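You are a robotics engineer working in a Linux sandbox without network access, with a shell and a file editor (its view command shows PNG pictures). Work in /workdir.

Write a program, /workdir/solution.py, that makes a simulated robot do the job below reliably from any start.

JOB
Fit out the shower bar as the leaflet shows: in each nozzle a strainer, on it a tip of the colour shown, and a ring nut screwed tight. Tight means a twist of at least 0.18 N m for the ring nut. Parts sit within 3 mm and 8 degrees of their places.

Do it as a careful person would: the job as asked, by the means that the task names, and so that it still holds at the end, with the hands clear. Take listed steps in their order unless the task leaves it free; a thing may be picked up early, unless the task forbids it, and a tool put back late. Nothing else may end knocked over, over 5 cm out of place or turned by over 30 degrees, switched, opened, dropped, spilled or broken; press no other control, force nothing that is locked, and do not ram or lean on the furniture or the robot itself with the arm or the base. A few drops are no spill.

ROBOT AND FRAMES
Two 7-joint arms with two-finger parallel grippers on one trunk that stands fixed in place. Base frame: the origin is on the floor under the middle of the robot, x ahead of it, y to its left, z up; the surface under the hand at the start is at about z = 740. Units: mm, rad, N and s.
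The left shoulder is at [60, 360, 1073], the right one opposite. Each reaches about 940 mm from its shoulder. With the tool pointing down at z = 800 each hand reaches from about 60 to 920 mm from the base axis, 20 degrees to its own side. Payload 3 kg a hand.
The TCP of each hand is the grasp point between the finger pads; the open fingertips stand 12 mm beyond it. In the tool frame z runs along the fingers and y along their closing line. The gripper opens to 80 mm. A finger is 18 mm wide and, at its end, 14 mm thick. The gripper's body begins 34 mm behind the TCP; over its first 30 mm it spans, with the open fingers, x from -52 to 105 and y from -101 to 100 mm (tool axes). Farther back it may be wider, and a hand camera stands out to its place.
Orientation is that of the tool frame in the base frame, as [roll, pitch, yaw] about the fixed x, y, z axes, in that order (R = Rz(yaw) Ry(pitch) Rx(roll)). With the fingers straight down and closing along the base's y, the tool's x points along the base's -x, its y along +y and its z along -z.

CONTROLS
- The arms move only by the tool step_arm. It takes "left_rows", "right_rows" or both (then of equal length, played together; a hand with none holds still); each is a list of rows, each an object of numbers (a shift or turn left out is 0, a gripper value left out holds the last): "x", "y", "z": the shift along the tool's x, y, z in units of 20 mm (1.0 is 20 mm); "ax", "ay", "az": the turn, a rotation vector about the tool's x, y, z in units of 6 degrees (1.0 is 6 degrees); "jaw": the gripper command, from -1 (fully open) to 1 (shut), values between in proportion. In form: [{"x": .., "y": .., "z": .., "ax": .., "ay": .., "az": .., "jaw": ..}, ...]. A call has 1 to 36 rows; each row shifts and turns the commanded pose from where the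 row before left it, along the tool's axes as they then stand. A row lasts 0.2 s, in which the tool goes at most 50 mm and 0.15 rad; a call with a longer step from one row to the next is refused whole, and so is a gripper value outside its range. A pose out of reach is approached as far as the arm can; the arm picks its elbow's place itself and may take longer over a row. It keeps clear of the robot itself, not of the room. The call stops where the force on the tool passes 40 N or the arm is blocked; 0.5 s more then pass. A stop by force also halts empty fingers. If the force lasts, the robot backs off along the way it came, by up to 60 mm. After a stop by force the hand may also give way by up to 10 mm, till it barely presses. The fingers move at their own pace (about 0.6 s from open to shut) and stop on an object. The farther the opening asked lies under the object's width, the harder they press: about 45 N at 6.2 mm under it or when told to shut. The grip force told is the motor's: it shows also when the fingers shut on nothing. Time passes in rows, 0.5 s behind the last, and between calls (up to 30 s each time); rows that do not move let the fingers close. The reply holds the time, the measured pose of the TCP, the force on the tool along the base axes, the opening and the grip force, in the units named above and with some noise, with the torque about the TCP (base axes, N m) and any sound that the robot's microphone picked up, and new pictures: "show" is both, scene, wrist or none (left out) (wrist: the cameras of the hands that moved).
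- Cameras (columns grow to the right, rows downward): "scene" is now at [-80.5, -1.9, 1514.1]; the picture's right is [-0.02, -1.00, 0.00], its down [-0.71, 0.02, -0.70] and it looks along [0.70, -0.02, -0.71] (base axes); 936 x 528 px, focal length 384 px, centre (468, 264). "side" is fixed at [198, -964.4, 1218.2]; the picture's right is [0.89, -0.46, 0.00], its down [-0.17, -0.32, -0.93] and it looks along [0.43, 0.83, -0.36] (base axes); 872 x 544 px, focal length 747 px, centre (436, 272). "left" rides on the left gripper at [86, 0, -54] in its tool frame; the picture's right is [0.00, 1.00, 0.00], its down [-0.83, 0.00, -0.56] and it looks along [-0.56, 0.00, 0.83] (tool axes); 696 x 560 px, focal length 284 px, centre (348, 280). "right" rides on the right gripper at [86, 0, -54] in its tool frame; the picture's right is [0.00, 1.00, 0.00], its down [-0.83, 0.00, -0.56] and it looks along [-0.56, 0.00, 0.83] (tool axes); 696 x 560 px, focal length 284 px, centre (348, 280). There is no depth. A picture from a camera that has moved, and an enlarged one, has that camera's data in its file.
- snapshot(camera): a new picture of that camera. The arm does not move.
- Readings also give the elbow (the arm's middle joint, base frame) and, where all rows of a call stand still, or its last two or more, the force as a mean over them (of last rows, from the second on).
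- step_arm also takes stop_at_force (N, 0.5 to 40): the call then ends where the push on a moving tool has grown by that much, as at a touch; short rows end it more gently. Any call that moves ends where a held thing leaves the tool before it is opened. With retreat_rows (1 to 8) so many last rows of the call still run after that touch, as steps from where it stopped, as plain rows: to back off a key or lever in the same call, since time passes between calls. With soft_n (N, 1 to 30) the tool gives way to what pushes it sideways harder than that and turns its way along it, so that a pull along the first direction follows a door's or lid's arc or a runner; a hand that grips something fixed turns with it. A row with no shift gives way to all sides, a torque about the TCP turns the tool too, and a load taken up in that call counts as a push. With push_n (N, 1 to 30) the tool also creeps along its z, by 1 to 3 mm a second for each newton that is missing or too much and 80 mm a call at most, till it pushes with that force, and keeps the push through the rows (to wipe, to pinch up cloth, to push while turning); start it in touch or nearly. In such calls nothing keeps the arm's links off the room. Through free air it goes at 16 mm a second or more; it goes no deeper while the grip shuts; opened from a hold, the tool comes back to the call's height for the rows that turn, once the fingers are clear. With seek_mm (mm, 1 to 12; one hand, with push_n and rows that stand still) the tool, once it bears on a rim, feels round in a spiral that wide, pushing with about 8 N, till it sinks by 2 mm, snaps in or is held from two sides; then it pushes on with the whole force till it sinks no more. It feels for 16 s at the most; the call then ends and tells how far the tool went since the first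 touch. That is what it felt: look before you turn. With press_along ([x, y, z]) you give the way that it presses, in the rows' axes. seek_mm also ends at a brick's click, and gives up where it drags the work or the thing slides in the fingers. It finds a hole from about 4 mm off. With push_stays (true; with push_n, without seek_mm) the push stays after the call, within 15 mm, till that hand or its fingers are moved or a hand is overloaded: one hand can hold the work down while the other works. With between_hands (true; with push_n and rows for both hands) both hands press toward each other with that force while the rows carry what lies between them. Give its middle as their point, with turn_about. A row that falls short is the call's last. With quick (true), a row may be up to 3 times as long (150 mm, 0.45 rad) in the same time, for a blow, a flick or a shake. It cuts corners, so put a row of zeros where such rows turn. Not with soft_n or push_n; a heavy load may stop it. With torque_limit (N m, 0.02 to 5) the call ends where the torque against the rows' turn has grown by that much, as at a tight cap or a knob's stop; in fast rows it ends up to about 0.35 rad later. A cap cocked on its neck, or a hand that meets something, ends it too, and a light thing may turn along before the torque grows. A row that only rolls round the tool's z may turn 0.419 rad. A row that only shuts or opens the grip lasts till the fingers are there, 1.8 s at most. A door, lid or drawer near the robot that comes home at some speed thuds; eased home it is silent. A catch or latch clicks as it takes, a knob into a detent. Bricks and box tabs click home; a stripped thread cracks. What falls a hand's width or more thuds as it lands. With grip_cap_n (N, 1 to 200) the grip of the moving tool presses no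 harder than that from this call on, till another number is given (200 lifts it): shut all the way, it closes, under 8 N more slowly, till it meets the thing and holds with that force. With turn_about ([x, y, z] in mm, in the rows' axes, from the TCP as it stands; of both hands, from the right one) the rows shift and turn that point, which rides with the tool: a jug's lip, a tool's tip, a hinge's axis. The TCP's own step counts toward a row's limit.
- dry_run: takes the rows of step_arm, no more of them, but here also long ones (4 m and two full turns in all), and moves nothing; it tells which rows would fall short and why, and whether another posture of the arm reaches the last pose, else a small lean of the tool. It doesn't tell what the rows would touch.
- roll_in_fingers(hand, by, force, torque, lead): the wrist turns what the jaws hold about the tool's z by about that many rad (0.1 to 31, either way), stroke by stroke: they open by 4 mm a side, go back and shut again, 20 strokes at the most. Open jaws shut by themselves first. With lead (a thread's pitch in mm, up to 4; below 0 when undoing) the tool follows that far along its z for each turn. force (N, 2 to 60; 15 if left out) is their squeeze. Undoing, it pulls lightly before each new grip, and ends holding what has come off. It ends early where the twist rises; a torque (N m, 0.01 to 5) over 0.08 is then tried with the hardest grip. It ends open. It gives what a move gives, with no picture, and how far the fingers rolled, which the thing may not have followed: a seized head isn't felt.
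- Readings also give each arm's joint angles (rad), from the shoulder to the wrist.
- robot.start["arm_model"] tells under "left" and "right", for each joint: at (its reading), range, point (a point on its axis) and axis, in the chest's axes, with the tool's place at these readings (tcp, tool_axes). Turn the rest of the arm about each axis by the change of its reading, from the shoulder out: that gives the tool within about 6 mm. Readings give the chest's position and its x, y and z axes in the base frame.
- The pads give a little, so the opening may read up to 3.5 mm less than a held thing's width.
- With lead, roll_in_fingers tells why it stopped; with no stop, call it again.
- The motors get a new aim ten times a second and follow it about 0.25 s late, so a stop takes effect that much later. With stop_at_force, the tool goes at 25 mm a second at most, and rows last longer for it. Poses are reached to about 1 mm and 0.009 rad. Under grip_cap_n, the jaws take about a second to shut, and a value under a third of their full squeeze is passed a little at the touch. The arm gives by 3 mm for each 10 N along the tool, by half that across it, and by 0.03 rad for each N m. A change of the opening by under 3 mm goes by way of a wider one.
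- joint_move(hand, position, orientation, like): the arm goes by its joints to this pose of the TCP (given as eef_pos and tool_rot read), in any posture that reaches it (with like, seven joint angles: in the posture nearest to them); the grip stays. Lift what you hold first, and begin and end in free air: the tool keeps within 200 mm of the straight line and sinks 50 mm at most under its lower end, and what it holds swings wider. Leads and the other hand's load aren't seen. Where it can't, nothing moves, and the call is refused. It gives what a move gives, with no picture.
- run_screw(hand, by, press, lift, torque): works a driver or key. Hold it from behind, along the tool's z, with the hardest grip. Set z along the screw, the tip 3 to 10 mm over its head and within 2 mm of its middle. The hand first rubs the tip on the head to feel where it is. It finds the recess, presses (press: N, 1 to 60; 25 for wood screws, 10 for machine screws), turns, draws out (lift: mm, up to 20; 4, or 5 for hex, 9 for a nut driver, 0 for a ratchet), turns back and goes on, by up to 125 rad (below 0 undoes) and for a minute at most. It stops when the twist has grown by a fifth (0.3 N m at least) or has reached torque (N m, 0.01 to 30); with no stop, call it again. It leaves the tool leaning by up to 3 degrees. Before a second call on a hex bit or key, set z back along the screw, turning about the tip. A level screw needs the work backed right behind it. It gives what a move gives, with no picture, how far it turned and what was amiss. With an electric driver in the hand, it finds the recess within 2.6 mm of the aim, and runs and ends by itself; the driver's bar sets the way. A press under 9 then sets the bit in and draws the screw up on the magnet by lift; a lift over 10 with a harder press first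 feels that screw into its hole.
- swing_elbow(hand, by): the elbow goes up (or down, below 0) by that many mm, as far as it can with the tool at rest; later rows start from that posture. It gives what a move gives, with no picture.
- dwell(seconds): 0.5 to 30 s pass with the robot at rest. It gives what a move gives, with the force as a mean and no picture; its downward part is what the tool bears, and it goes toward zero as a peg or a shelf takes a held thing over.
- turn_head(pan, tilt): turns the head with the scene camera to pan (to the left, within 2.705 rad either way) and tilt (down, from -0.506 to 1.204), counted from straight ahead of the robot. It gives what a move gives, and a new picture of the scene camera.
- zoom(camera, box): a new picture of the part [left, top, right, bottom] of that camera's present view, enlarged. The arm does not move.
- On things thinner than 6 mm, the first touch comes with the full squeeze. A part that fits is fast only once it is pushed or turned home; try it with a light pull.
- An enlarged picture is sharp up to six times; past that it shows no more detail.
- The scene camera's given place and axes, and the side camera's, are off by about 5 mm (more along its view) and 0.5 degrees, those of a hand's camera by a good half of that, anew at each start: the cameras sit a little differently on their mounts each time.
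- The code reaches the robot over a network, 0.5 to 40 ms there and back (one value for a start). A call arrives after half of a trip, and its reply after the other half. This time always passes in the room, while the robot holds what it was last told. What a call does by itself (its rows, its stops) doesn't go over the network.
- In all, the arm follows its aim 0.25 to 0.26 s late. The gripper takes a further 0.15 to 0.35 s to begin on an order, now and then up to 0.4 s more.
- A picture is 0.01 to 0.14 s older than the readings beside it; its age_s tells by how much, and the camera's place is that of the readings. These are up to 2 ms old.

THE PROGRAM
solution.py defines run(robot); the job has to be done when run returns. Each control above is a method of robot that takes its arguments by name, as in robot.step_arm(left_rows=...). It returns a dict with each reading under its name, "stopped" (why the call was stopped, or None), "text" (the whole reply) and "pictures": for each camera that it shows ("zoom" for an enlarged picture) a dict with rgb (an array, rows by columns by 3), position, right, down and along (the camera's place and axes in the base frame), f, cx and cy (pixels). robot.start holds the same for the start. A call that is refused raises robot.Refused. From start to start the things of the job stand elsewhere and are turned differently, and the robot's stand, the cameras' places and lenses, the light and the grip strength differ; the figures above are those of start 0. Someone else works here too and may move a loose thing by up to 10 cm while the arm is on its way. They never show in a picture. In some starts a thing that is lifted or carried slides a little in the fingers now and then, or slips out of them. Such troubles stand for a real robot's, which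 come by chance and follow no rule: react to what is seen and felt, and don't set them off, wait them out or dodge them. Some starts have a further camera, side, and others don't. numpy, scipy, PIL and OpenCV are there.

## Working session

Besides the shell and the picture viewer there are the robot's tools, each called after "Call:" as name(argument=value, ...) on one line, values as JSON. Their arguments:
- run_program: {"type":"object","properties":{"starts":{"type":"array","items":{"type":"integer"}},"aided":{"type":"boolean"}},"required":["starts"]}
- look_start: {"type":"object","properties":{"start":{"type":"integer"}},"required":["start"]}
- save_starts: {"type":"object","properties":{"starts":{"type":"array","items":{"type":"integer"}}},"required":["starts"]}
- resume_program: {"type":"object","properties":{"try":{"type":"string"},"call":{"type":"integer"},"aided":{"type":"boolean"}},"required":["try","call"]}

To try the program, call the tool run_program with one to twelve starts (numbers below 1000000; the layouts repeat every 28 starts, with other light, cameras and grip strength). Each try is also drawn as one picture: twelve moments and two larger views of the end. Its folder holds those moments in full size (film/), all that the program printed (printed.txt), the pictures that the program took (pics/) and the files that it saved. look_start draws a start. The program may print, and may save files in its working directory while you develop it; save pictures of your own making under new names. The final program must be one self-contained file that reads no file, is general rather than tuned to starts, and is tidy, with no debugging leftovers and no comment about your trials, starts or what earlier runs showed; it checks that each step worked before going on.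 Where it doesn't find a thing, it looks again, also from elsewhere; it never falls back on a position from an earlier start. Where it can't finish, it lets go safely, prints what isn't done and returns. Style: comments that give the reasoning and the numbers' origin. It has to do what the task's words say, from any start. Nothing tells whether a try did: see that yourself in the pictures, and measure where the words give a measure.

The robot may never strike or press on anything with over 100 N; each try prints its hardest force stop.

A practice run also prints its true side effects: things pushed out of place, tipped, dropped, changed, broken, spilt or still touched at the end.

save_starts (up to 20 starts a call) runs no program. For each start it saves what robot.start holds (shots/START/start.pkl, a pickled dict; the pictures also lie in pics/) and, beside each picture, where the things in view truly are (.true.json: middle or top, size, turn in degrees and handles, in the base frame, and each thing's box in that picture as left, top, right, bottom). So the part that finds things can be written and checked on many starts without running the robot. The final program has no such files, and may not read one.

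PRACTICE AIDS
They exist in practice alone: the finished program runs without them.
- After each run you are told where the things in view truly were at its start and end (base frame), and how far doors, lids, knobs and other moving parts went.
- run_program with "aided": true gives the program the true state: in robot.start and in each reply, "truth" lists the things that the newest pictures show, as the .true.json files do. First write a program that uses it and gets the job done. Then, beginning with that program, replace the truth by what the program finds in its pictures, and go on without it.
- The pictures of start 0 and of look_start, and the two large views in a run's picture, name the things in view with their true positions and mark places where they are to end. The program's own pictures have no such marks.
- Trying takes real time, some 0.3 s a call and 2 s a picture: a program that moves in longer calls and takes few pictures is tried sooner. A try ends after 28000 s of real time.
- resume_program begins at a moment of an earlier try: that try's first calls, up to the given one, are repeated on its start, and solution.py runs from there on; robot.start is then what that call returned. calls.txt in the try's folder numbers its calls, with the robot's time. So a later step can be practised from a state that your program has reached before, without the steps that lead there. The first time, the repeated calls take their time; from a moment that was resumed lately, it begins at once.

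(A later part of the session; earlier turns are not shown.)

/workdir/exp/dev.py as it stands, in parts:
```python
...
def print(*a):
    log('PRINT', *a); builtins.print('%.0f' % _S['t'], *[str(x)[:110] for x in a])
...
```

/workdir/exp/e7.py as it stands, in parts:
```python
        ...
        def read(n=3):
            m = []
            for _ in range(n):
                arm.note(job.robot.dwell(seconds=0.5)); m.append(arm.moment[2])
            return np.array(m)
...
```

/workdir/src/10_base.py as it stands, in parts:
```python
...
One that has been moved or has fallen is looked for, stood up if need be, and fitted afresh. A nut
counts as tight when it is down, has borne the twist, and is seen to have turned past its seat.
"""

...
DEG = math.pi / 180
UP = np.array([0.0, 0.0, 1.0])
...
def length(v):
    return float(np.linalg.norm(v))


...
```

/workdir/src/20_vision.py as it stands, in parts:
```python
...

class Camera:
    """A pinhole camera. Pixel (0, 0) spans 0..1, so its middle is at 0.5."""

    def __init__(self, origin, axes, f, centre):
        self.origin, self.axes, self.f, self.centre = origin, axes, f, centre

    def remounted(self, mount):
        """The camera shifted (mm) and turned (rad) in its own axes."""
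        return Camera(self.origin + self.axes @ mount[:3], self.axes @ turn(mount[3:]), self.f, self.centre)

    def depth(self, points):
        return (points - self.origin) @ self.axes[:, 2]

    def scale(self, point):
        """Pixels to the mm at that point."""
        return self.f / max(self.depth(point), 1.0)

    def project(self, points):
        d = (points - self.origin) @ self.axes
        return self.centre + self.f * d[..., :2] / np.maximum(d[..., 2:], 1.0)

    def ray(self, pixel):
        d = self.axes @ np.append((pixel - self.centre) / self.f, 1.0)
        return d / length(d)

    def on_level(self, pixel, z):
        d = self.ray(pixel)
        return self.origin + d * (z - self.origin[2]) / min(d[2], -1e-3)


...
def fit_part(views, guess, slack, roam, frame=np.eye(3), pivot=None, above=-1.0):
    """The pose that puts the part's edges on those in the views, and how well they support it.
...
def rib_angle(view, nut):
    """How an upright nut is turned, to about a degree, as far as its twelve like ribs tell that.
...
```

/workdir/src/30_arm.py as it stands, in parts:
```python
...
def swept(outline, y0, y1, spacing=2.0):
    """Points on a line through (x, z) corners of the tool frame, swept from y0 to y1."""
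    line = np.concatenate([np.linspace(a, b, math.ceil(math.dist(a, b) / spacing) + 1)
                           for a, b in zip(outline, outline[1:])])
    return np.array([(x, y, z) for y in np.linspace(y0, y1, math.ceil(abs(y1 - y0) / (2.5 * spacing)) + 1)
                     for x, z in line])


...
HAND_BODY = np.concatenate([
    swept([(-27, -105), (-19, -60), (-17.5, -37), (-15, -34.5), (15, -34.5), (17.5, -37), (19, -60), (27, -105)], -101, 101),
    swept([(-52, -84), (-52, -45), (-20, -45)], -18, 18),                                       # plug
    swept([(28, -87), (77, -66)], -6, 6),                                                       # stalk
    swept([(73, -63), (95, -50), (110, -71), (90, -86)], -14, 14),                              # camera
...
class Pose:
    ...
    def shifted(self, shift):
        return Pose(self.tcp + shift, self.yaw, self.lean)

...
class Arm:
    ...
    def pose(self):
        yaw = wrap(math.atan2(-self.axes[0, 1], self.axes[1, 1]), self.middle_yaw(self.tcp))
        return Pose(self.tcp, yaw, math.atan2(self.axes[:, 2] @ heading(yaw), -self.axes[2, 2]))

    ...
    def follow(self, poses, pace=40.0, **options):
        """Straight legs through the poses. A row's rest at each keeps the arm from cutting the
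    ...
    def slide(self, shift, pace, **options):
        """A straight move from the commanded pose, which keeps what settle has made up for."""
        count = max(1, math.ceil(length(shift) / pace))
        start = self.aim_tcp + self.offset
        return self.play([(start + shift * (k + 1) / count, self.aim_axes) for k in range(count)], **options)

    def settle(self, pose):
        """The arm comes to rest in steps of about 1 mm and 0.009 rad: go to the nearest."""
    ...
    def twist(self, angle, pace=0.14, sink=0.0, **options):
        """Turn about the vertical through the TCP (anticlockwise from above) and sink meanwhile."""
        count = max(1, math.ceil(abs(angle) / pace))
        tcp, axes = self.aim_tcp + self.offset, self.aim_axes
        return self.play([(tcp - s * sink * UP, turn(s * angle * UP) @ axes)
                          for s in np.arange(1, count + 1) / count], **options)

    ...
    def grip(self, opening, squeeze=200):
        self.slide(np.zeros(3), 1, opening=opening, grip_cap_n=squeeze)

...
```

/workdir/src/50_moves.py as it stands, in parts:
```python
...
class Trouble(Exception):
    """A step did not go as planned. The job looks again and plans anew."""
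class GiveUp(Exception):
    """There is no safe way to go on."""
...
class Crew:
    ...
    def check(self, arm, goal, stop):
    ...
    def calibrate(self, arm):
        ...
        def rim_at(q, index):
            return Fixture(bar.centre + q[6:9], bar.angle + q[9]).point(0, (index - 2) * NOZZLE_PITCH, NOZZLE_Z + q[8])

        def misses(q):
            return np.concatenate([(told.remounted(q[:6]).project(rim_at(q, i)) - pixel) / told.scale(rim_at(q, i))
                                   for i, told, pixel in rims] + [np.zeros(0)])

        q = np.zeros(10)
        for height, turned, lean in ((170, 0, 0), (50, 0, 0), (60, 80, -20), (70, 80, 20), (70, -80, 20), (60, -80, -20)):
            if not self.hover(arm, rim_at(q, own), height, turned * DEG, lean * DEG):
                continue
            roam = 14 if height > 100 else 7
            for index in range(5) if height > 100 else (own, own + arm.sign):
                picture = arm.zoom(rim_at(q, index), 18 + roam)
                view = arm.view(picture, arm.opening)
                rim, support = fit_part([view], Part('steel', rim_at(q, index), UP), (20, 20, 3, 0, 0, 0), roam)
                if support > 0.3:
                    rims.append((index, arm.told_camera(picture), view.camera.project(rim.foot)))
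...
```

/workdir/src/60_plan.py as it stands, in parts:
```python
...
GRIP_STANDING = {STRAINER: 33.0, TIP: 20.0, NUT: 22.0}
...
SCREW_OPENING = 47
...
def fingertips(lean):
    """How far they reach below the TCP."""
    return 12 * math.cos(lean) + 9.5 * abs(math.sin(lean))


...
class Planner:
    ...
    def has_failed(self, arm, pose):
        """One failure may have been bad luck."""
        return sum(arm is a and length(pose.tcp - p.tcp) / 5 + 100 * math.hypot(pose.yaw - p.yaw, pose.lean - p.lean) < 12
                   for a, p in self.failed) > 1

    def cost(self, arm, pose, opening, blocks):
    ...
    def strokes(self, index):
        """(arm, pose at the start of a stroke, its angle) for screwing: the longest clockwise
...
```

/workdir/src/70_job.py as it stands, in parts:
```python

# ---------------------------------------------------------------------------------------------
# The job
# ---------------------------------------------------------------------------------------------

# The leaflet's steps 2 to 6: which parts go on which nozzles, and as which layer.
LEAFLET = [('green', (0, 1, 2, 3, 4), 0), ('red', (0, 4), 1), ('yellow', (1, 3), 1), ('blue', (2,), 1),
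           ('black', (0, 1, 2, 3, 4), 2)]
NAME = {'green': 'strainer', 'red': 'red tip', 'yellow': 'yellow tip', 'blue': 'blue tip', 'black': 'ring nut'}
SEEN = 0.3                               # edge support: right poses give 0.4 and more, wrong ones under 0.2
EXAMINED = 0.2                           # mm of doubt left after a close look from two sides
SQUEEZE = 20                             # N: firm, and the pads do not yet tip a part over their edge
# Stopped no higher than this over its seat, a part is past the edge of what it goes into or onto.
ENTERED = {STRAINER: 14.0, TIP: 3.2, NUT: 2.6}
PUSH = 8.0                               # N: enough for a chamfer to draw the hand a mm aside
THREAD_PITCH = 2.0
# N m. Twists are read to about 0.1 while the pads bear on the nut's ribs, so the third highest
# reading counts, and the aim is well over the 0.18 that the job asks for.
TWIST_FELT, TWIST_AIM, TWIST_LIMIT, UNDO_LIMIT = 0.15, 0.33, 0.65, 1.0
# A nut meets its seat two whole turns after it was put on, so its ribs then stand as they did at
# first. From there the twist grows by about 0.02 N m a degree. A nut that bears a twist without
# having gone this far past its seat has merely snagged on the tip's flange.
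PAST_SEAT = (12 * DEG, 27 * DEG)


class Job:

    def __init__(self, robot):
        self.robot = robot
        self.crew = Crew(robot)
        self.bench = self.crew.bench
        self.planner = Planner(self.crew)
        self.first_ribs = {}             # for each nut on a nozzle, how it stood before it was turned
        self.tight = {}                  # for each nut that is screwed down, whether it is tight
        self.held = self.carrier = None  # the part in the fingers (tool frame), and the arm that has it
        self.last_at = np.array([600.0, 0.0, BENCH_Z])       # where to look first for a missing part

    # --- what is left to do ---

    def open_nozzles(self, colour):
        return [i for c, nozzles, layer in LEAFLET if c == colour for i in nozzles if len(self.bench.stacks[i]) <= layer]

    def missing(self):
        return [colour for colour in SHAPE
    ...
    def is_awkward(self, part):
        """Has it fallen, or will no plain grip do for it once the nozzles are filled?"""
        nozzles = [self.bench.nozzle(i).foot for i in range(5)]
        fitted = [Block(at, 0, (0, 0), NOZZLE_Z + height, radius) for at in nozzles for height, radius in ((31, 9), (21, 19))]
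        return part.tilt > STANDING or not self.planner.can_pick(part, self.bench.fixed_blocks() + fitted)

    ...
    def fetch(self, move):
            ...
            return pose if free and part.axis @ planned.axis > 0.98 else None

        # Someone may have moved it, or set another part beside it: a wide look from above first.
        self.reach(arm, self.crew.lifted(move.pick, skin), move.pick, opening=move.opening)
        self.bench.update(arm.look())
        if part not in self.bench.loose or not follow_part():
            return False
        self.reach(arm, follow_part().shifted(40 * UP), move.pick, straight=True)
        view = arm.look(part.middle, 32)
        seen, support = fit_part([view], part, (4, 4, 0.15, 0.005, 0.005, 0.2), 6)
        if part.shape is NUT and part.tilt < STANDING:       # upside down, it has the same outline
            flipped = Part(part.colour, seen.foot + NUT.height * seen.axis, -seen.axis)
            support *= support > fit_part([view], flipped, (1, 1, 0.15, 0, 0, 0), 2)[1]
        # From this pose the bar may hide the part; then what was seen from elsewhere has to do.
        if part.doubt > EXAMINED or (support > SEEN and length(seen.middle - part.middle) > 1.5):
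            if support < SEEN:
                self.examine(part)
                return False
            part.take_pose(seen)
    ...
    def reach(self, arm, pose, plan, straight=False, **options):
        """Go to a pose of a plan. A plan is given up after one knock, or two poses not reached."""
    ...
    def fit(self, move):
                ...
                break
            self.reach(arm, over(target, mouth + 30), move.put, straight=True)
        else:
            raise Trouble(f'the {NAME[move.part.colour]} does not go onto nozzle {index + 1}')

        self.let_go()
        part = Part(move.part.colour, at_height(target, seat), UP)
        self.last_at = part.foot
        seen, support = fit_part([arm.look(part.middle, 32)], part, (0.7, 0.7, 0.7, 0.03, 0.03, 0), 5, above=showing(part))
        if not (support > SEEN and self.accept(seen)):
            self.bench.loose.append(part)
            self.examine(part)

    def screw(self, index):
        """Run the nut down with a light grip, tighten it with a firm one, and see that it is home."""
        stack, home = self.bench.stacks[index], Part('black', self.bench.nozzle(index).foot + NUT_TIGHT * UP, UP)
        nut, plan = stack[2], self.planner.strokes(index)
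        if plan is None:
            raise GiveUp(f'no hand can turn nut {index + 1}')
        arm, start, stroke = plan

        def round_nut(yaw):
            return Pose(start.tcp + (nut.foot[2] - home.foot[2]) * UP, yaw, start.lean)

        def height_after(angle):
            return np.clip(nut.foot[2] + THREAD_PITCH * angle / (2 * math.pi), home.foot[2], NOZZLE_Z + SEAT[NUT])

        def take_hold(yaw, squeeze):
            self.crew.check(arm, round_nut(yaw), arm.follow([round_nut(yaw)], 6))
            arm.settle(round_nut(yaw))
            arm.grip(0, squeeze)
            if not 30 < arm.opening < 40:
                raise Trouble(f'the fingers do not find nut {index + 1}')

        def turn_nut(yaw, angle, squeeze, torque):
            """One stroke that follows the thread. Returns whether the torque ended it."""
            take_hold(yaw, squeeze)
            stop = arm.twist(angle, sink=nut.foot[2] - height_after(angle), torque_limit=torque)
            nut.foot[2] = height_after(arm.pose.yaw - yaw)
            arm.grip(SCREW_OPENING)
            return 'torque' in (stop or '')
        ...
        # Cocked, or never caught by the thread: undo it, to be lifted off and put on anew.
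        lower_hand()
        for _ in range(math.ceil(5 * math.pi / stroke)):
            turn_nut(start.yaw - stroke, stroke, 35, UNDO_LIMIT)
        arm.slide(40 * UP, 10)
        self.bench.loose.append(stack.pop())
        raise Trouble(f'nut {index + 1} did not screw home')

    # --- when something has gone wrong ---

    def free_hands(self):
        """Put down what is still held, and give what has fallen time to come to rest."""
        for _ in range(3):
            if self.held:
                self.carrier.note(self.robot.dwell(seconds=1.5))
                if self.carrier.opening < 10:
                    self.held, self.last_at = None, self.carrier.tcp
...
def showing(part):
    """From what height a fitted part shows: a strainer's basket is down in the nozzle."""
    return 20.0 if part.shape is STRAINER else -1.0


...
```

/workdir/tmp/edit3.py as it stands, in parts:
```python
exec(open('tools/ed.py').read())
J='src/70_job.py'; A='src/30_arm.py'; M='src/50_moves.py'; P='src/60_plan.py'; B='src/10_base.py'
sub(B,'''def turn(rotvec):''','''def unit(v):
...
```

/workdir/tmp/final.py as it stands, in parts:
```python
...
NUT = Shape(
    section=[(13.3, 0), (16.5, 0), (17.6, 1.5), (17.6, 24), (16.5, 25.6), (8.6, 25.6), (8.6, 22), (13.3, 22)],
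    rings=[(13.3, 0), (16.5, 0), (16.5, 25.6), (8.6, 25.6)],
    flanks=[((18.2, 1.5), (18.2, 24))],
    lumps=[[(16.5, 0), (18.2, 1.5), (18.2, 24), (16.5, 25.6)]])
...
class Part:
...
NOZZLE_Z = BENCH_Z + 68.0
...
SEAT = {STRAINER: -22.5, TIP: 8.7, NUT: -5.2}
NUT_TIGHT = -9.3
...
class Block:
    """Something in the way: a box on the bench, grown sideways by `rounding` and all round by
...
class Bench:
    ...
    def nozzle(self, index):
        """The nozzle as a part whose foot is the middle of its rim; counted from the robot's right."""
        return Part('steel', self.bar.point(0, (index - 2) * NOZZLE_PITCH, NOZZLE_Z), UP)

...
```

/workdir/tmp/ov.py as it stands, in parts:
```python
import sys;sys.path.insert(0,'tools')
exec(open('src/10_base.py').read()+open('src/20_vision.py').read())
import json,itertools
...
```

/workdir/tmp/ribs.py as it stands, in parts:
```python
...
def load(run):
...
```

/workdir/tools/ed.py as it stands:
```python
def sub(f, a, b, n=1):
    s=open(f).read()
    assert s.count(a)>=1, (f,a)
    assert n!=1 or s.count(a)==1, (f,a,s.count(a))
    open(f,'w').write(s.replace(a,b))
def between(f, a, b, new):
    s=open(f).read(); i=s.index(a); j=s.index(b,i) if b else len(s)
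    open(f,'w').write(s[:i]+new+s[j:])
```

```bash
cd /workdir && cp -r src tmp/src_bak8 && python3 - <<'E'
exec(open('tools/ed.py').read())
f='src/70_job.py'
between(f, "    def screw(self, index):", "    # --- when something has gone wrong ---", '''    def screw(self, index):
        """Run the nut down with a light grip, tighten it with a firm one, and see that it is home."""
        stack, turner = self.bench.stacks[index], NutTurner(self, index)
        first_ribs = self.first_ribs.setdefault(index, turner.look())
        for attempt in range(5):
            if attempt:
                turner.clear_snag()
            borne = turner.run_down()
            past = (first_ribs - turner.look()) % (30 * DEG)
            is_tight = borne and PAST_SEAT[0] < past < PAST_SEAT[1]
            if is_tight or not turner.is_down():
                break
        del self.first_ribs[index]
        if not turner.is_down():         # cocked, or never caught by the thread: to be put on anew
            turner.undo()
            self.bench.loose.append(stack.pop())
            raise Trouble(f'nut {index + 1} did not screw home')
        stack[2], self.tight[index] = turner.home, is_tight

''')
between(f, "THREAD_PITCH = 2.0", "\n\nclass Job:", "")
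sub(f, "\n\n\nclass Job:", "\n\n\nclass Job:")
sub(f, '''        return [i for c, nozzles, layer in LEAFLET if c == colour for i in nozzles if len(self.bench.stacks[i]) <= layer]
''','''        return [i for c, nozzles, layer in LEAFLET if c == colour
                for i in nozzles if len(self.bench.stacks[i]) <= layer]
''')
sub(f, '''        nozzles = [self.bench.nozzle(i).foot for i in range(5)]
        fitted = [Block(at, 0, (0, 0), NOZZLE_Z + height, radius) for at in nozzles for height, radius in ((31, 9), (21, 19))]
''','''        fitted = [Block(self.bench.nozzle(i).foot, 0, (0, 0), NOZZLE_Z + height, radius)
                  for i in range(5) for height, radius in ((31, 9), (21, 19))]          # tips and nuts
''')
sub(f, '''        seen, support = fit_part([arm.look(part.middle, 32)], part, (0.7, 0.7, 0.7, 0.03, 0.03, 0), 5, above=showing(part))
''','''        view = arm.look(part.middle, 32)
        seen, support = fit_part([view], part, (0.7, 0.7, 0.7, 0.03, 0.03, 0), 5, above=showing(part))
''')
sub(f, '''SEEN = 0.3                               # edge support: right poses give 0.4 and more, wrong ones under 0.2
''','')
sub('src/20_vision.py', '''class Camera:
    """A pinhole''', '''SEEN = 0.3                               # edge support: right poses give 0.4 and more, wrong ones under 0.2


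class Camera:
    """A pinhole''')
open('src/65_nut.py','w').write('''

# ---------------------------------------------------------------------------------------------
# Turning a nut
# ---------------------------------------------------------------------------------------------

THREAD_PITCH = 2.0
# N m. Twists are read to about 0.1 while the pads bear on the nut's ribs, so the third highest
# reading counts, and the aim is well over the 0.18 that the job asks for.
TWIST_FELT, TWIST_AIM, TWIST_LIMIT, UNDO_LIMIT = 0.15, 0.33, 0.65, 1.0
# A nut meets its seat two whole turns after it was put on, so its ribs then stand as they did at
# first. From there the twist grows by about 0.02 N m a degree. A nut that bears a twist without
# having gone this far past its seat has merely snagged on the tip's flange.
PAST_SEAT = (12 * DEG, 27 * DEG)


class NutTurner:
    """One hand at one nut. It turns in strokes about the vertical, the first from `start`."""

    def __init__(self, job, index):
        plan = job.planner.strokes(index)
        if plan is None:
            raise GiveUp(f'no hand can turn nut {index + 1}')
        self.arm, self.start, self.stroke = plan
        self.job, self.index, self.nut = job, index, job.bench.stacks[index][2]
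        self.home = Part('black', job.bench.nozzle(index).foot + NUT_TIGHT * UP, UP)

    def is_down(self):
        return self.nut.foot[2] < self.home.foot[2] + 1.5

    def round_nut(self, yaw):
        return Pose(self.start.tcp + (self.nut.foot[2] - self.home.foot[2]) * UP, yaw, self.start.lean)

    def height_after(self, angle):
        """Of the nut's foot, turned anticlockwise by that angle from where it is."""
        return np.clip(self.nut.foot[2] + THREAD_PITCH * angle / (2 * math.pi), self.home.foot[2], NOZZLE_Z + SEAT[NUT])

    def go(self, pose, **options):
        self.job.crew.check(self.arm, pose, self.arm.follow([pose], 6, **options))

    def lower_hand(self):
        self.go(self.round_nut(self.start.yaw), stop_at_force=8)

    def grip_at(self, pose, squeeze):
        self.go(pose)
        self.arm.settle(pose)
        self.arm.grip(0, squeeze)

    def take_hold(self, yaw, squeeze):
        self.grip_at(self.round_nut(yaw), squeeze)
        if not 30 < self.arm.opening < 40:
            raise Trouble(f'the fingers do not find nut {self.index + 1}')

    def look(self):
        """From over the nut: note its height, and return the angle of its ribs."""
        self.job.reach(self.arm, self.start.shifted(35 * UP), self.start, opening=SCREW_OPENING)
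        view = self.arm.look(self.nut.middle, 32)
        seen, support = fit_part([view], self.nut, (0.5, 0.5, 3, 0.03, 0.03, 0), 6)
        seen = seen if support > SEEN else self.nut
        self.nut.foot[2] = seen.foot[2]
        return rib_angle(view, seen)

    def turn_nut(self, yaw, angle, squeeze, torque):
        """One stroke that follows the thread. Returns whether the torque ended it."""
        self.take_hold(yaw, squeeze)
        stop = self.arm.twist(angle, sink=self.nut.foot[2] - self.height_after(angle), torque_limit=torque)
        self.nut.foot[2] = self.height_after(self.arm.pose.yaw - yaw)
        self.arm.grip(SCREW_OPENING)
        return 'torque' in (stop or '')

    def tighten(self):
        """Turn on in steps of 2 degrees, and return whether the nut has borne the twist. The pads
        creep between two ribs, so there is room to meet two of those."""
        arm, onward = self.arm, min(70 * DEG, self.stroke)
        self.take_hold(max(arm.pose.yaw, self.start.yaw - self.stroke + onward), 35)
        twists, borne = [0.0, 0.0], False
        for count in range(round(onward / (2 * DEG))):
            stop = arm.twist(-2 * DEG, pace=0.012)
            twists = sorted(twists + [arm.moment[2]])
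            borne = twists[-3] > TWIST_AIM or twists[-1] > TWIST_LIMIT
            runs_free = count > 10 and twists[-1] < TWIST_FELT
            if stop or borne or runs_free:
                break
        arm.grip(SCREW_OPENING)
        return borne

    def run_down(self):
        """Running free the nut takes about 0.02 N m. At 15 N the pads slip at about 0.3 N m, so
        meeting the seat at speed does no harm. Two turns should do; three and a half may.
        Returns whether the nut has borne the twist."""
        self.lower_hand()
        borne = any(self.turn_nut(self.start.yaw, -self.stroke, 15, 0.14) and self.tighten()
                    for _ in range(math.ceil(7 * math.pi / self.stroke))) or self.tighten()
        self.arm.slide(40 * UP, 10)
        return borne

    def clear_snag(self):
        """Ease the nut and turn the tip a little, holding it by what stands out of the nut."""
        back = min(50 * DEG, self.stroke)
        self.lower_hand()
        self.turn_nut(self.start.yaw - back, back, 35, UNDO_LIMIT)
        rise = NUT.height - GRIP_STANDING[NUT] + 2 + fingertips(self.start.lean)
        self.grip_at(self.round_nut(self.start.yaw).shifted(rise * UP), 10)
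        self.arm.twist(-12 * DEG, pace=0.04)
        self.arm.grip(SCREW_OPENING)

    def undo(self):
        """Two and a half turns free the nut, so that it can be lifted off."""
        self.lower_hand()
        for _ in range(math.ceil(5 * math.pi / self.stroke)):
            self.turn_nut(self.start.yaw - self.stroke, self.stroke, 35, UNDO_LIMIT)
        self.arm.slide(40 * UP, 10)
''')
sub('src/30_arm.py', '''    swept([(-27, -105), (-19, -60), (-17.5, -37), (-15, -34.5), (15, -34.5), (17.5, -37), (19, -60), (27, -105)], -101, 101),
''','''    swept([(-27, -105), (-19, -60), (-17.5, -37), (-15, -34.5),
           (15, -34.5), (17.5, -37), (19, -60), (27, -105)], -101, 101),                        # housing
''')
sub('src/50_moves.py', '''        for height, turned, lean in ((170, 0, 0), (50, 0, 0), (60, 80, -20), (70, 80, 20), (70, -80, 20), (60, -80, -20)):
''','''        looks = (170, 0, 0), (50, 0, 0), (60, 80, -20), (70, 80, 20), (70, -80, 20), (60, -80, -20)
        for height, turned, lean in looks:
''')
sub('src/60_plan.py', '''        return sum(arm is a and length(pose.tcp - p.tcp) / 5 + 100 * math.hypot(pose.yaw - p.yaw, pose.lean - p.lean) < 12
                   for a, p in self.failed) > 1
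''','''        return sum(length(pose.tcp - p.tcp) / 5 + 100 * math.hypot(pose.yaw - p.yaw, pose.lean - p.lean) < 12
                   for a, p in self.failed if a is arm) > 1
''')
sub('src/10_base.py', '''counts as tight when it is down, has borne the twist, and is seen to have turned past its seat.
''','''counts as tight when it is down, has borne the twist, and is seen to have turned past its seat;
one that has merely snagged on its tip is eased and tightened again.
''')
E
awk 'length>120 {print FILENAME": "FNR": "length}' src/*.py; sed -n 1,32p src/70_job.py; cat src/*.py > tmp/final.py; python3 -c "
import ast,sys,builtins
src=open('tmp/final.py').read(); t=ast.parse(src)
import importlib.util
sp=importlib.util.spec_from_file_location('s','tmp/final.py'); m=importlib.util.module_from_spec(sp); sys.modules['s']=m; sp.loader.exec_module(m)
import symtable
def walk(st):
    for s in st.get_symbols():
        if s.is_global() and s.is_referenced() and not hasattr(m,s.get_name()) and not hasattr(builtins,s.get_name()): print('undefined',st.get_name(),s.get_name())
    for c in st.get_children(): walk(c)
walk(symtable.symtable(src,'f','exec'))
import re
names=[n.name for n in ast.walk(t) if isinstance(n,(ast.FunctionDef,ast.ClassDef))]+[x.id for n in t.body if isinstance(n,ast.Assign) for tt in n.targets for x in ast.walk(tt) if isinstance(x,ast.Name)]+[a.asname or a.name for n in t.body if isinstance(n,(ast.Import,ast.ImportFrom)) for a in n.names]
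for n in names:
    if len(re.findall(r'\b'+n+r'\b',src))<2: print('unused',n)
"
```

```text
# ---------------------------------------------------------------------------------------------
# The job
# ---------------------------------------------------------------------------------------------

# The leaflet's steps 2 to 6: which parts go on which nozzles, and as which layer.
LEAFLET = [('green', (0, 1, 2, 3, 4), 0), ('red', (0, 4), 1), ('yellow', (1, 3), 1), ('blue', (2,), 1),
           ('black', (0, 1, 2, 3, 4), 2)]
NAME = {'green': 'strainer', 'red': 'red tip', 'yellow': 'yellow tip', 'blue': 'blue tip', 'black': 'ring nut'}
EXAMINED = 0.2                           # mm of doubt left after a close look from two sides
SQUEEZE = 20                             # N: firm, and the pads do not yet tip a part over their edge
# Stopped no higher than this over its seat, a part is past the edge of what it goes into or onto.
ENTERED = {STRAINER: 14.0, TIP: 3.2, NUT: 2.6}
PUSH = 8.0                               # N: enough for a chamfer to draw the hand a mm aside


class Job:

    def __init__(self, robot):
        self.robot = robot
        self.crew = Crew(robot)
        self.bench = self.crew.bench
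        self.planner = Planner(self.crew)
        self.first_ribs = {}             # for each nut on a nozzle, how it stood before it was turned
        self.tight = {}                  # for each nut that is screwed down, whether it is tight
        self.held = self.carrier = None  # the part in the fingers (tool frame), and the arm that has it
        self.last_at = np.array([600.0, 0.0, BENCH_Z])       # where to look first for a missing part

    # --- what is left to do ---

    def open_nozzles(self, colour):
undefined top a
undefined top sign
```

```bash
cd /workdir && cat src/*.py > solution.py && wc -l solution.py && python3 - <<'E'
import json,glob
for s in range(14):
    d=json.load(open(f'shots/{s}/pics/000_scene.true.json'))
    print(s,sorted(set((t['name'],t.get('foot_top_z',[0])[0]) for t in d['things'])))
E
grep -n -i -E "trial|start [0-9]|earlier|debug|truth|run [0-9]" solution.py
```

```text
1988 solution.py
0 [('nozzle strainer', 740.0), ('nozzle tip', 740.0), ('ring nut', 740.0), ('strainer holder', 740.0)]
1 [('nozzle strainer', 740.0), ('nozzle tip', 740.0), ('ring nut', 740.0), ('strainer holder', 740.0)]
2 [('nozzle strainer', 740.0), ('nozzle tip', 740.0), ('ring nut', 740.0), ('strainer holder', 740.0)]
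3 [('nozzle strainer', 740.0), ('nozzle tip', 740.0), ('ring nut', 740.0), ('strainer holder', 740.0)]
4 [('nozzle strainer', 740.0), ('nozzle tip', 740.0), ('ring nut', 740.0), ('strainer holder', 740.0)]
5 [('nozzle strainer', 740.0), ('nozzle tip', 740.0), ('ring nut', 740.0), ('strainer holder', 740.0)]
6 [('nozzle strainer', 740.0), ('nozzle tip', 740.0), ('ring nut', 740.0), ('strainer holder', 740.0)]
7 [('nozzle strainer', 740.0), ('nozzle tip', 740.0), ('ring nut', 740.0), ('strainer holder', 740.0)]
8 [('nozzle strainer', 740.0), ('nozzle tip', 740.0), ('ring nut', 740.0), ('strainer holder', 740.0)]
9 [('nozzle strainer', 740.0), ('nozzle tip', 740.0), ('ring nut', 740.0), ('strainer holder', 740.0)]
10 [('nozzle strainer', 740.0), ('nozzle tip', 740.0), ('ring nut', 740.0), ('strainer holder', 740.0)]
11 [('nozzle strainer', 740.0), ('nozzle tip', 740.0), ('ring nut', 740.0), ('strainer holder', 740.0)]
12 [('nozzle strainer', 740.0), ('nozzle tip', 740.0), ('ring nut', 740.0), ('strainer holder', 740.0)]
13 [('nozzle strainer', 740.0), ('nozzle tip', 740.0), ('ring nut', 740.0), ('strainer holder', 740.0)]
```

Call:
run_program(starts=[58,87,120,151])

```text
start 58: the program ran to its end; ended at 1007 s after 649 calls; force stops 0; side effects: none; picture: runs/031_start58/film.png
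truly, at the start (base frame, mm): nozzle strainer middle [776.0, 202.0, 758.0], turned -45.0 degrees; nozzle tip middle [540.0, 180.0, 751.0], turned -32.0 degrees; nozzle strainer middle [722.0, 168.0, 758.0], turned 45.0 degrees; nozzle tip middle [565.0, -136.0, 751.0], turned 68.0 degrees; nozzle strainer middle [623.0, 321.0, 758.0], turned 172.0 degrees; nozzle tip middle [663.0, -349.0, 751.0], turned -44.0 degrees; nozzle strainer middle [680.0, -163.0, 758.0], turned -14.0 degrees; nozzle tip middle [617.0, -67.0, 751.0], turned -114.0 degrees; nozzle strainer middle [628.0, 29.0, 758.0], turned -176.0 degrees; nozzle tip middle [747.0, -147.0, 751.0], turned 2.0 degrees; ring nut middle [714.0, -45.0, 753.0], turned 93.0 degrees; ring nut middle [776.0, -345.0, 753.0], turned 164.0 degrees; ring nut middle [577.0, -6.0, 753.0], turned 12.0 degrees; ring nut middle [715.0, -434.0, 753.0], turned 161.0 degrees; ring nut middle [612.0, -209.0, 753.0], turned -108.0 degrees; strainer holder middle [660.0, 165.0, 747.0], turned -90.0 degrees
truly, at the end (base frame, mm): nozzle strainer middle [770.0, 1.0, 804.0], turned -61.0 degrees; nozzle tip middle [770.0, 71.0, 828.0], turned -37.0 degrees; nozzle strainer middle [769.0, -70.0, 804.0], turned 29.0 degrees; nozzle tip middle [770.0, -139.0, 828.0], turned 51.0 degrees; nozzle strainer middle [769.0, 71.0, 804.0], turned 153.0 degrees; nozzle tip middle [769.0, -70.0, 828.0], turned -32.0 degrees; nozzle strainer middle [771.0, -210.0, 804.0], turned -14.0 degrees; nozzle tip middle [770.0, 1.0, 828.0], turned -118.0 degrees; nozzle strainer middle [770.0, -139.0, 804.0], turned 168.0 degrees; nozzle tip middle [771.0, -210.0, 828.0], turned -30.0 degrees; ring nut middle [770.0, 0.0, 812.0], turned 71.0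 degrees; ring nut middle [770.0, -140.0, 812.0], turned -170.0 degrees; ring nut middle [770.0, 70.0, 812.0], turned 7.0 degrees; ring nut middle [770.0, -210.0, 812.0], turned 155.0 degrees; ring nut middle [770.0, -70.0, 812.0], turned -109.0 degrees; strainer holder middle [660.0, 165.0, 747.0], turned -90.0 degrees
The shower bar is fitted out.

start 87: the program ran to its end; ended at 1215 s after 818 calls; force stops 0; side effects: none; picture: runs/031_start87/film.png
truly, at the start (base frame, mm): nozzle strainer middle [643.0, 95.0, 758.0], turned 105.0 degrees; nozzle tip middle [702.0, 190.0, 751.0], turned 148.0 degrees; nozzle strainer middle [738.0, 246.0, 758.0], turned 130.0 degrees; nozzle tip middle [723.0, 75.0, 751.0], turned 121.0 degrees; nozzle strainer middle [526.0, 231.0, 758.0], turned 61.0 degrees; nozzle tip middle [537.0, -206.0, 751.0], turned -153.0 degrees; nozzle strainer middle [512.0, 128.0, 758.0], turned -159.0 degrees; nozzle tip middle [626.0, 154.0, 751.0], turned 143.0 degrees; nozzle strainer middle [741.0, 584.0, 758.0], turned 65.0 degrees; nozzle tip middle [588.0, 244.0, 751.0], turned 5.0 degrees; ring nut middle [643.0, -10.0, 753.0], turned 24.0 degrees; ring nut middle [662.0, -120.0, 753.0], turned 159.0 degrees; ring nut middle [773.0, -280.0, 753.0], turned 28.0 degrees; ring nut middle [838.0, -134.0, 753.0], turned 71.0 degrees; ring nut middle [514.0, -68.0, 753.0], turned 145.0 degrees; strainer holder middle [660.0, 365.0, 747.0], turned -90.0 degrees
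truly, at the end (base frame, mm): nozzle strainer middle [771.0, 60.0, 804.0], turned 103.0 degrees; nozzle tip middle [771.0, -10.0, 828.0], turned 113.0 degrees; nozzle strainer middle [771.0, -10.0, 804.0], turned 113.0 degrees; nozzle tip middle [771.0, 60.0, 828.0], turned 118.0 degrees; nozzle strainer middle [770.0, 201.0, 804.0], turned 58.0 degrees; nozzle tip middle [770.0, 131.0, 828.0], turned 146.0 degrees; nozzle strainer middle [770.0, 131.0, 804.0], turned -144.0 degrees; nozzle tip middle [770.0, 201.0, 828.0], turned 125.0 degrees; nozzle strainer middle [770.0, 271.0, 804.0], turned 47.0 degrees; nozzle tip middle [770.0, 270.0, 828.0], turned 15.0 degrees; ring nut middle [770.0, 270.0, 812.0], turned 35.0 degrees; ring nut middle [770.0, 130.0, 812.0], turned 151.0 degrees; ring nut middle [770.0, -10.0, 812.0], turned 39.0 degrees; ring nut middle [770.0, 60.0, 812.0], turned 82.0 degrees; ring nut middle [770.0, 200.0, 812.0], turned -137.0 degrees; strainer holder middle [660.0, 365.0, 747.0], turned -90.0 degrees
The shower bar is fitted out.

start 120: the program ran to its end; ended at 1030 s after 680 calls; force stops 1, the hardest at 40 N; side effects: none; picture: runs/031_start120/film.png
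truly, at the start (base frame, mm): nozzle strainer middle [541.0, 193.0, 758.0], turned -113.0 degrees; nozzle tip middle [572.0, -48.0, 751.0], turned 69.0 degrees; nozzle strainer middle [677.0, 8.0, 758.0], turned -120.0 degrees; nozzle tip middle [614.0, -113.0, 751.0], turned -149.0 degrees; nozzle strainer middle [803.0, 258.0, 758.0], turned 166.0 degrees; nozzle tip middle [528.0, 124.0, 751.0], turned -64.0 degrees; nozzle strainer middle [726.0, 55.0, 758.0], turned -37.0 degrees; nozzle tip middle [817.0, -331.0, 751.0], turned -133.0 degrees; nozzle strainer middle [711.0, 382.0, 758.0], turned 72.0 degrees; nozzle tip middle [598.0, 271.0, 751.0], turned 176.0 degrees; ring nut middle [753.0, -349.0, 753.0], turned -35.0 degrees; ring nut middle [472.0, -169.0, 753.0], turned 72.0 degrees; ring nut middle [765.0, -249.0, 753.0], turned -126.0 degrees; ring nut middle [690.0, -104.0, 753.0], turned 70.0 degrees; ring nut middle [815.0, -52.0, 753.0], turned 146.0 degrees; strainer holder middle [660.0, 265.0, 747.0], turned -90.0 degrees
truly, at the end (base frame, mm): nozzle strainer middle [770.0, 30.0, 804.0], turned -129.0 degrees; nozzle tip middle [770.0, -110.0, 828.0], turned 51.0 degrees; nozzle strainer middle [770.0, -110.0, 804.0], turned -137.0 degrees; nozzle tip middle [771.0, 100.0, 828.0], turned -128.0 degrees; nozzle tip middle [770.0, 30.0, 828.0], turned -76.0 degrees; nozzle strainer middle [770.0, -40.0, 804.0], turned -10.0 degrees; nozzle tip middle [770.0, -40.0, 828.0], turned -113.0 degrees; nozzle strainer middle [770.0, 170.0, 804.0], turned 52.0 degrees; nozzle tip middle [770.0, 170.0, 828.0], turned 173.0 degrees; ring nut middle [770.0, -110.0, 812.0], turned -38.0 degrees; ring nut middle [770.0, 30.0, 812.0], turned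 66.0 degrees; ring nut middle [770.0, -40.0, 812.0], turned -115.0 degrees; ring nut middle [770.0, 100.0, 812.0], turned 36.0 degrees; ring nut middle [770.0, 170.0, 812.0], turned 162.0 degrees; strainer holder middle [660.0, 265.0, 747.0], turned -90.0 degrees
stopped in row 10 (left hand): the held thing left the tool; the commanded pose is now the measured one
The shower bar is fitted out.

start 151: the program ran to its end; ended at 1235 s after 787 calls; force stops 0; side effects: none; picture: runs/031_start151/film.png
truly, at the start (base frame, mm): nozzle strainer middle [550.0, 361.0, 758.0], turned -28.0 degrees; nozzle tip middle [725.0, -9.0, 751.0], turned -7.0 degrees; nozzle strainer middle [588.0, 265.0, 758.0], turned 143.0 degrees; nozzle tip middle [689.0, -135.0, 751.0], turned 143.0 degrees; nozzle strainer middle [742.0, 71.0, 758.0], turned 17.0 degrees; nozzle tip middle [675.0, -240.0, 751.0], turned 117.0 degrees; nozzle strainer middle [527.0, -72.0, 758.0], turned -107.0 degrees; nozzle tip middle [814.0, -2.0, 751.0], turned 150.0 degrees; nozzle strainer middle [755.0, 269.0, 758.0], turned 60.0 degrees; nozzle tip middle [551.0, -265.0, 751.0], turned -17.0 degrees; ring nut middle [840.0, -124.0, 753.0], turned -120.0 degrees; ring nut middle [608.0, -217.0, 753.0], turned -159.0 degrees; ring nut middle [669.0, -78.0, 753.0], turned 152.0 degrees; ring nut middle [557.0, -390.0, 753.0], turned -148.0 degrees; ring nut middle [771.0, -317.0, 753.0], turned 68.0 degrees; strainer holder middle [660.0, 215.0, 747.0], turned -90.0 degrees
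truly, at the end (base frame, mm): nozzle strainer middle [770.0, 120.0, 804.0], turned -43.0 degrees; nozzle tip middle [771.0, 120.0, 828.0], turned -9.0 degrees; nozzle strainer middle [770.0, -20.0, 804.0], turned 126.0 degrees; nozzle tip middle [770.0, -89.0, 828.0], turned 123.0 degrees; nozzle strainer middle [770.0, -89.0, 804.0], turned -14.0 degrees; nozzle tip middle [770.0, -20.0, 828.0], turned 127.0 degrees; nozzle strainer middle [770.0, -159.0, 804.0], turned -123.0 degrees; nozzle tip middle [770.0, 50.0, 828.0], turned 141.0 degrees; nozzle strainer middle [770.0, 50.0, 804.0], turned 38.0 degrees; nozzle tip middle [770.0, -159.0, 828.0], turned -36.0 degrees; ring nut middle [770.0, 50.0, 812.0], turned -108.0 degrees; ring nut middle [770.0, -20.0, 812.0], turned -162.0 degrees; ring nut middle [770.0, 120.0, 812.0], turned 151.0 degrees; ring nut middle [770.0, -160.0, 812.0], turned -152.0 degrees; ring nut middle [770.0, -90.0, 812.0], turned 76.0 degrees; strainer holder middle [660.0, 215.0, 747.0], turned -90.0 degrees
The shower bar is fitted out.
```

```bash
cd /workdir && ls runs/031_start120 runs/031_start120/film && ls runs/031_start120/pics | wc -l && cat runs/031_start120/printed.txt && head -5 runs/031_start120/calls.txt && grep -n -i -E "stop|left the" runs/031_start120/calls.txt | grep -v -i "stop_at_force" | head -20
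```

```text
runs/031_start120:
calls.txt
film
film.png
pics
printed.txt
solution.py

runs/031_start120/film:
00_0s.png
01_36s.png
02_71s.png
03_128s.png
04_182s.png
05_254s.png
06_350s.png
07_480s.png
08_631s.png
09_786s.png
10_922s.png
11_1030s.png
282
stopped in row 10 (left hand): the held thing left the tool; the commanded pose is now the measured one
The shower bar is fitted out.
1 1.6 s step_arm
2 1.6 s snapshot
3 2.6 s step_arm
4 3.5 s step_arm
5 3.5 s snapshot
```

View /workdir/runs/031_start120/film.png

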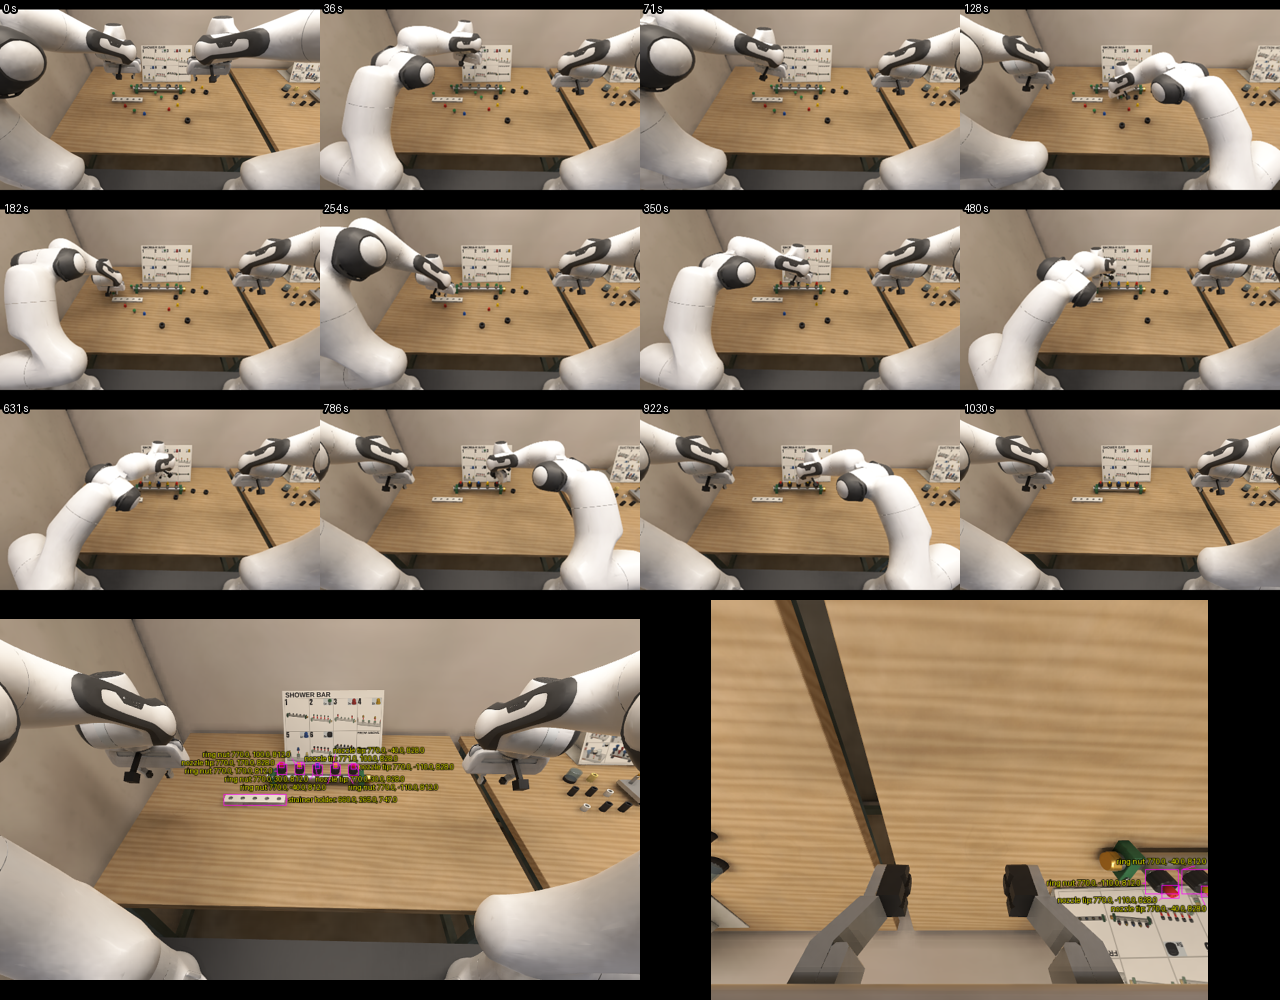

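```bash
cd /workdir && grep -n dwell runs/031_start120/calls.txt; ls runs/031_start120/pics | grep png | tr '\n' ' '; cat runs/031_start120/pics/$(ls runs/031_start120/pics | grep json | sed -n 60p); echo; grep -h -i "force stops [1-9]" -r runs --include=*.txt | head; cat tools/mont.py; grep -l "left the tool" runs/*/printed.txt | head -30
```

```text
276:276 347.2 s dwell
277:277 349.8 s dwell
000_left.png 000_right.png 000_scene.png 000_side.png 002_right.png 005_left.png 009_zoom.png 010_zoom.png 011_zoom.png 012_zoom.png 013_zoom.png 016_zoom.png 017_zoom.png 020_zoom.png 021_zoom.png 024_zoom.png 025_zoom.png 029_zoom.png 030_zoom.png 032_zoom.png 033_zoom.png 039_zoom.png 040_zoom.png 041_zoom.png 042_zoom.png 043_zoom.png 046_zoom.png 047_zoom.png 051_zoom.png 052_zoom.png 054_zoom.png 055_zoom.png 060_zoom.png 061_zoom.png 064_zoom.png 065_zoom.png 071_right.png 074_right.png 079_left.png 085_zoom.png 089_zoom.png 093_right.png 095_zoom.png 100_zoom.png 105_zoom.png 118_right.png 120_zoom.png 126_zoom.png 129_zoom.png 137_zoom.png 139_right.png 141_zoom.png 147_zoom.png 150_zoom.png 159_zoom.png 166_left.png 168_zoom.png 175_zoom.png 179_zoom.png 186_zoom.png 188_left.png 191_zoom.png 197_zoom.png 202_zoom.png 208_zoom.png 212_left.png 214_zoom.png 219_zoom.png 224_zoom.png 229_zoom.png 232_left.png 234_zoom.png 242_zoom.png 247_zoom.png 252_zoom.png 257_right.png 259_zoom.png 265_zoom.png 268_zoom.png 274_zoom.png 277_right.png 279_zoom.png 283_zoom.png 287_zoom.png 293_zoom.png 301_left.png 303_zoom.png 310_zoom.png 318_left.png 321_left.png 323_zoom.png 328_zoom.png 331_zoom.png 337_zoom.png 340_left.png 342_zoom.png 348_zoom.png 353_zoom.png 361_zoom.png 364_left.png 366_zoom.png 370_zoom.png 375_zoom.png 384_zoom.png 388_zoom.png 434_zoom.png 437_left.png 439_zoom.png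 446_zoom.png 451_zoom.png 459_zoom.png 462_zoom.png 503_zoom.png 506_left.png 508_zoom.png 516_zoom.png 519_zoom.png 528_zoom.png 531_zoom.png 575_zoom.png 580_right.png 582_zoom.png 587_zoom.png 590_zoom.png 598_zoom.png 603_zoom.png 640_zoom.png 644_right.png 646_zoom.png 649_zoom.png 652_zoom.png 655_zoom.png 658_zoom.png 660_right.png 663_right.png 665_zoom.png 670_zoom.png 673_zoom.png 680_zoom.png 684_zoom.png 734_zoom.png {"position": [687.1, 191.6, 921.6], "right": [0.2557, 0.9667, -0.001], "down": [0.8099, -0.2137, 0.5462], "along": [0.5279, -0.1405, -0.8376], "f": 1298.8, "cx": 366.3, "cy": 238.8, "age_s": 0.02}
import sys, cv2, numpy as np
def mont(ims, cols, out, w=None):
    ims=[cv2.imread(i) if isinstance(i,str) else i for i in ims]
    if w: ims=[cv2.resize(i,(w,int(i.shape[0]*w/i.shape[1])),interpolation=cv2.INTER_AREA if w<i.shape[1] else cv2.INTER_CUBIC) for i in ims]
    H=max(i.shape[0] for i in ims);W=max(i.shape[1] for i in ims)
    rows=(len(ims)+cols-1)//cols
    o=np.zeros((rows*H,cols*W,3),np.uint8)
    for k,i in enumerate(ims):
        o[k//cols*H:k//cols*H+i.shape[0],k%cols*W:k%cols*W+i.shape[1]]=i
    cv2.imwrite(out,o)
if __name__=='__main__':
    mont(sys.argv[4:],int(sys.argv[2]),sys.argv[1],int(sys.argv[3]) or None)
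runs/008_start1/printed.txt
runs/009_start7/printed.txt
runs/014_start12/printed.txt
runs/014_start7/printed.txt
runs/015_start5/printed.txt
runs/017_start31/printed.txt
runs/017_start35/printed.txt
runs/017_start41/printed.txt
runs/026_start1/printed.txt
runs/026_start30/printed.txt
runs/029_start30/printed.txt
runs/031_start120/printed.txt
```

```bash
cd /workdir && sed -n 262,300p runs/031_start120/calls.txt | tr '\n' ';'; P=runs/031_start120/pics; python3 tools/mont.py tmp/v.jpg 4 440 $P/293_zoom.png $P/301_left.png $P/303_zoom.png $P/310_zoom.png $P/318_left.png $P/321_left.png $P/323_zoom.png $P/328_zoom.png $P/331_zoom.png $P/337_zoom.png $P/340_left.png $P/342_zoom.png; grep -h "left the tool" -B3 -A3 runs/026_start1/log.txt | cut -c1-260 | head -20
```

```text
262 330.7 s step_arm;263 332.1 s step_arm;264 332.1 s snapshot;265 333.8 s step_arm;266 333.8 s zoom;267 335.0 s step_arm;268 335.7 s step_arm;269 336.4 s step_arm;270 338.5 s step_arm;271 339.2 s step_arm;272 341.3 s step_arm;273 341.3 s zoom;274 342.8 s step_arm;275 345.2 s step_arm;276 347.2 s dwell;277 349.8 s dwell;278 350.5 s step_arm;279 352.6 s step_arm;280 352.6 s snapshot;281 353.4 s step_arm;282 355.5 s step_arm;283 355.5 s snapshot;284 357.1 s step_arm;285 357.1 s zoom;286 358.3 s step_arm;287 360.4 s step_arm;288 361.1 s step_arm;289 363.2 s step_arm;290 363.2 s zoom;291 364.7 s step_arm;292 367.8 s step_arm;293 367.8 s zoom;294 369.2 s step_arm;295 371.3 s step_arm;296 372.2 s step_arm;297 373.6 s step_arm;298 373.6 s zoom;299 374.4 s step_arm;300 376.8 s step_arm; 216.6   play 1 {'grip_cap_n': 20} [ 647.9 -132.3  755.3] y12 l-0 err [ 0.4  0.4 -1. ] w 21.9 g 18.2 F [-0.2  0.1  0.5] M [ 0.02  0.01 -0.01] 
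 216.6   #22 fetch green [ 679.2 -137.2  746.6] t81.0 d [ 2.31 -2.02  0.35] s 0.48 truth [-0.8 -0.9  0.6] t81
 218.1  put_down
 227.3   play 11 {} [ 441.  -114.1  786.5] y225 l0 err [-1.  -1.   5.2] w 0.3 g 3.6 F [ 0.7 -0.6 -0.5] M [ 0.02 -0.01 -0.01] stopped in row 11 (right hand): the held thing left the tool; the commanded pose is n
 227.3   route r [ 442.  -113.1  781.2] y225 l0 err [-1.  -1.   5.2] q [ 0.1  0.4  0.4  2.5 -0.5  0.3 -3. ] elb -56 wall 874
 227.3  PRINT stopped in row 11 (right hand): the held thing left the tool; the commanded pose is now the measured one
 227.3  free_hands
 233.0  fetch Move(0.9 right green [ 651.5 -133.9  740. ] t0.0 pick [ 651.5 -133.9  773. ] y-15 l0 op 36 put [ 769.9 -189.   824.5] y15 l0 noz 1)
 243.1   route r [ 651.5 -133.9  864. ] y-15 l0 err [-0.7 -0.5  0.2] q [ 0.5  0.5 -0.2  1.9  0.1  0.7  0.5] elb 21 wall 827
--
 530.6   play 1 {'grip_cap_n': 20} [ 679.9 -158.2  759.7] y16 l-0 err [-0.4  0.  -0.3] w 14.9 g 18.4 F [ 0.6 -0.8 -0.3] M [ 0.   -0.01  0.02] 
 530.6   #66 fetch blue [ 680.5 -158.2  740. ] t0.1 d [ 0.15 -0.01 -0.01] s 0.52 truth [ 0.5 -0.8  0. ] t0
 532.0  fit
 534.6   play 9 {} [ 768.5 -120.5  871.2] y15 l-0 err [-0.4 -1.6 -0.3] w 0.0 g 0.1 F [-0.2 -0.4 -0.3] M [ 0.01 -0.02  0.02] stopped in row 9 (right hand): the held thing left the tool; the commanded pose is no heard: thud
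 534.6   route r [ 768.9 -118.9  871.4] y15 l-0 err [-0.4 -1.6 -0.3] q [ 0.5  0.9 -0.2  1.3  0.2  1.  -0. ] elb 30 wall 806
 534.6  PRINT stopped in row 9 (right hand): the held thing left the tool; the commanded pose is now the measured one
 534.6  free_hands
 536.6  search
 541.5   route r [ 768.3 -120.5 1000. ] y19 l0 err [ 1.  -0.2 -0.5] q [ 0.5  0.7 -0.2  1.2  0.2  1.2 -0.1] elb 25 wall 818
```

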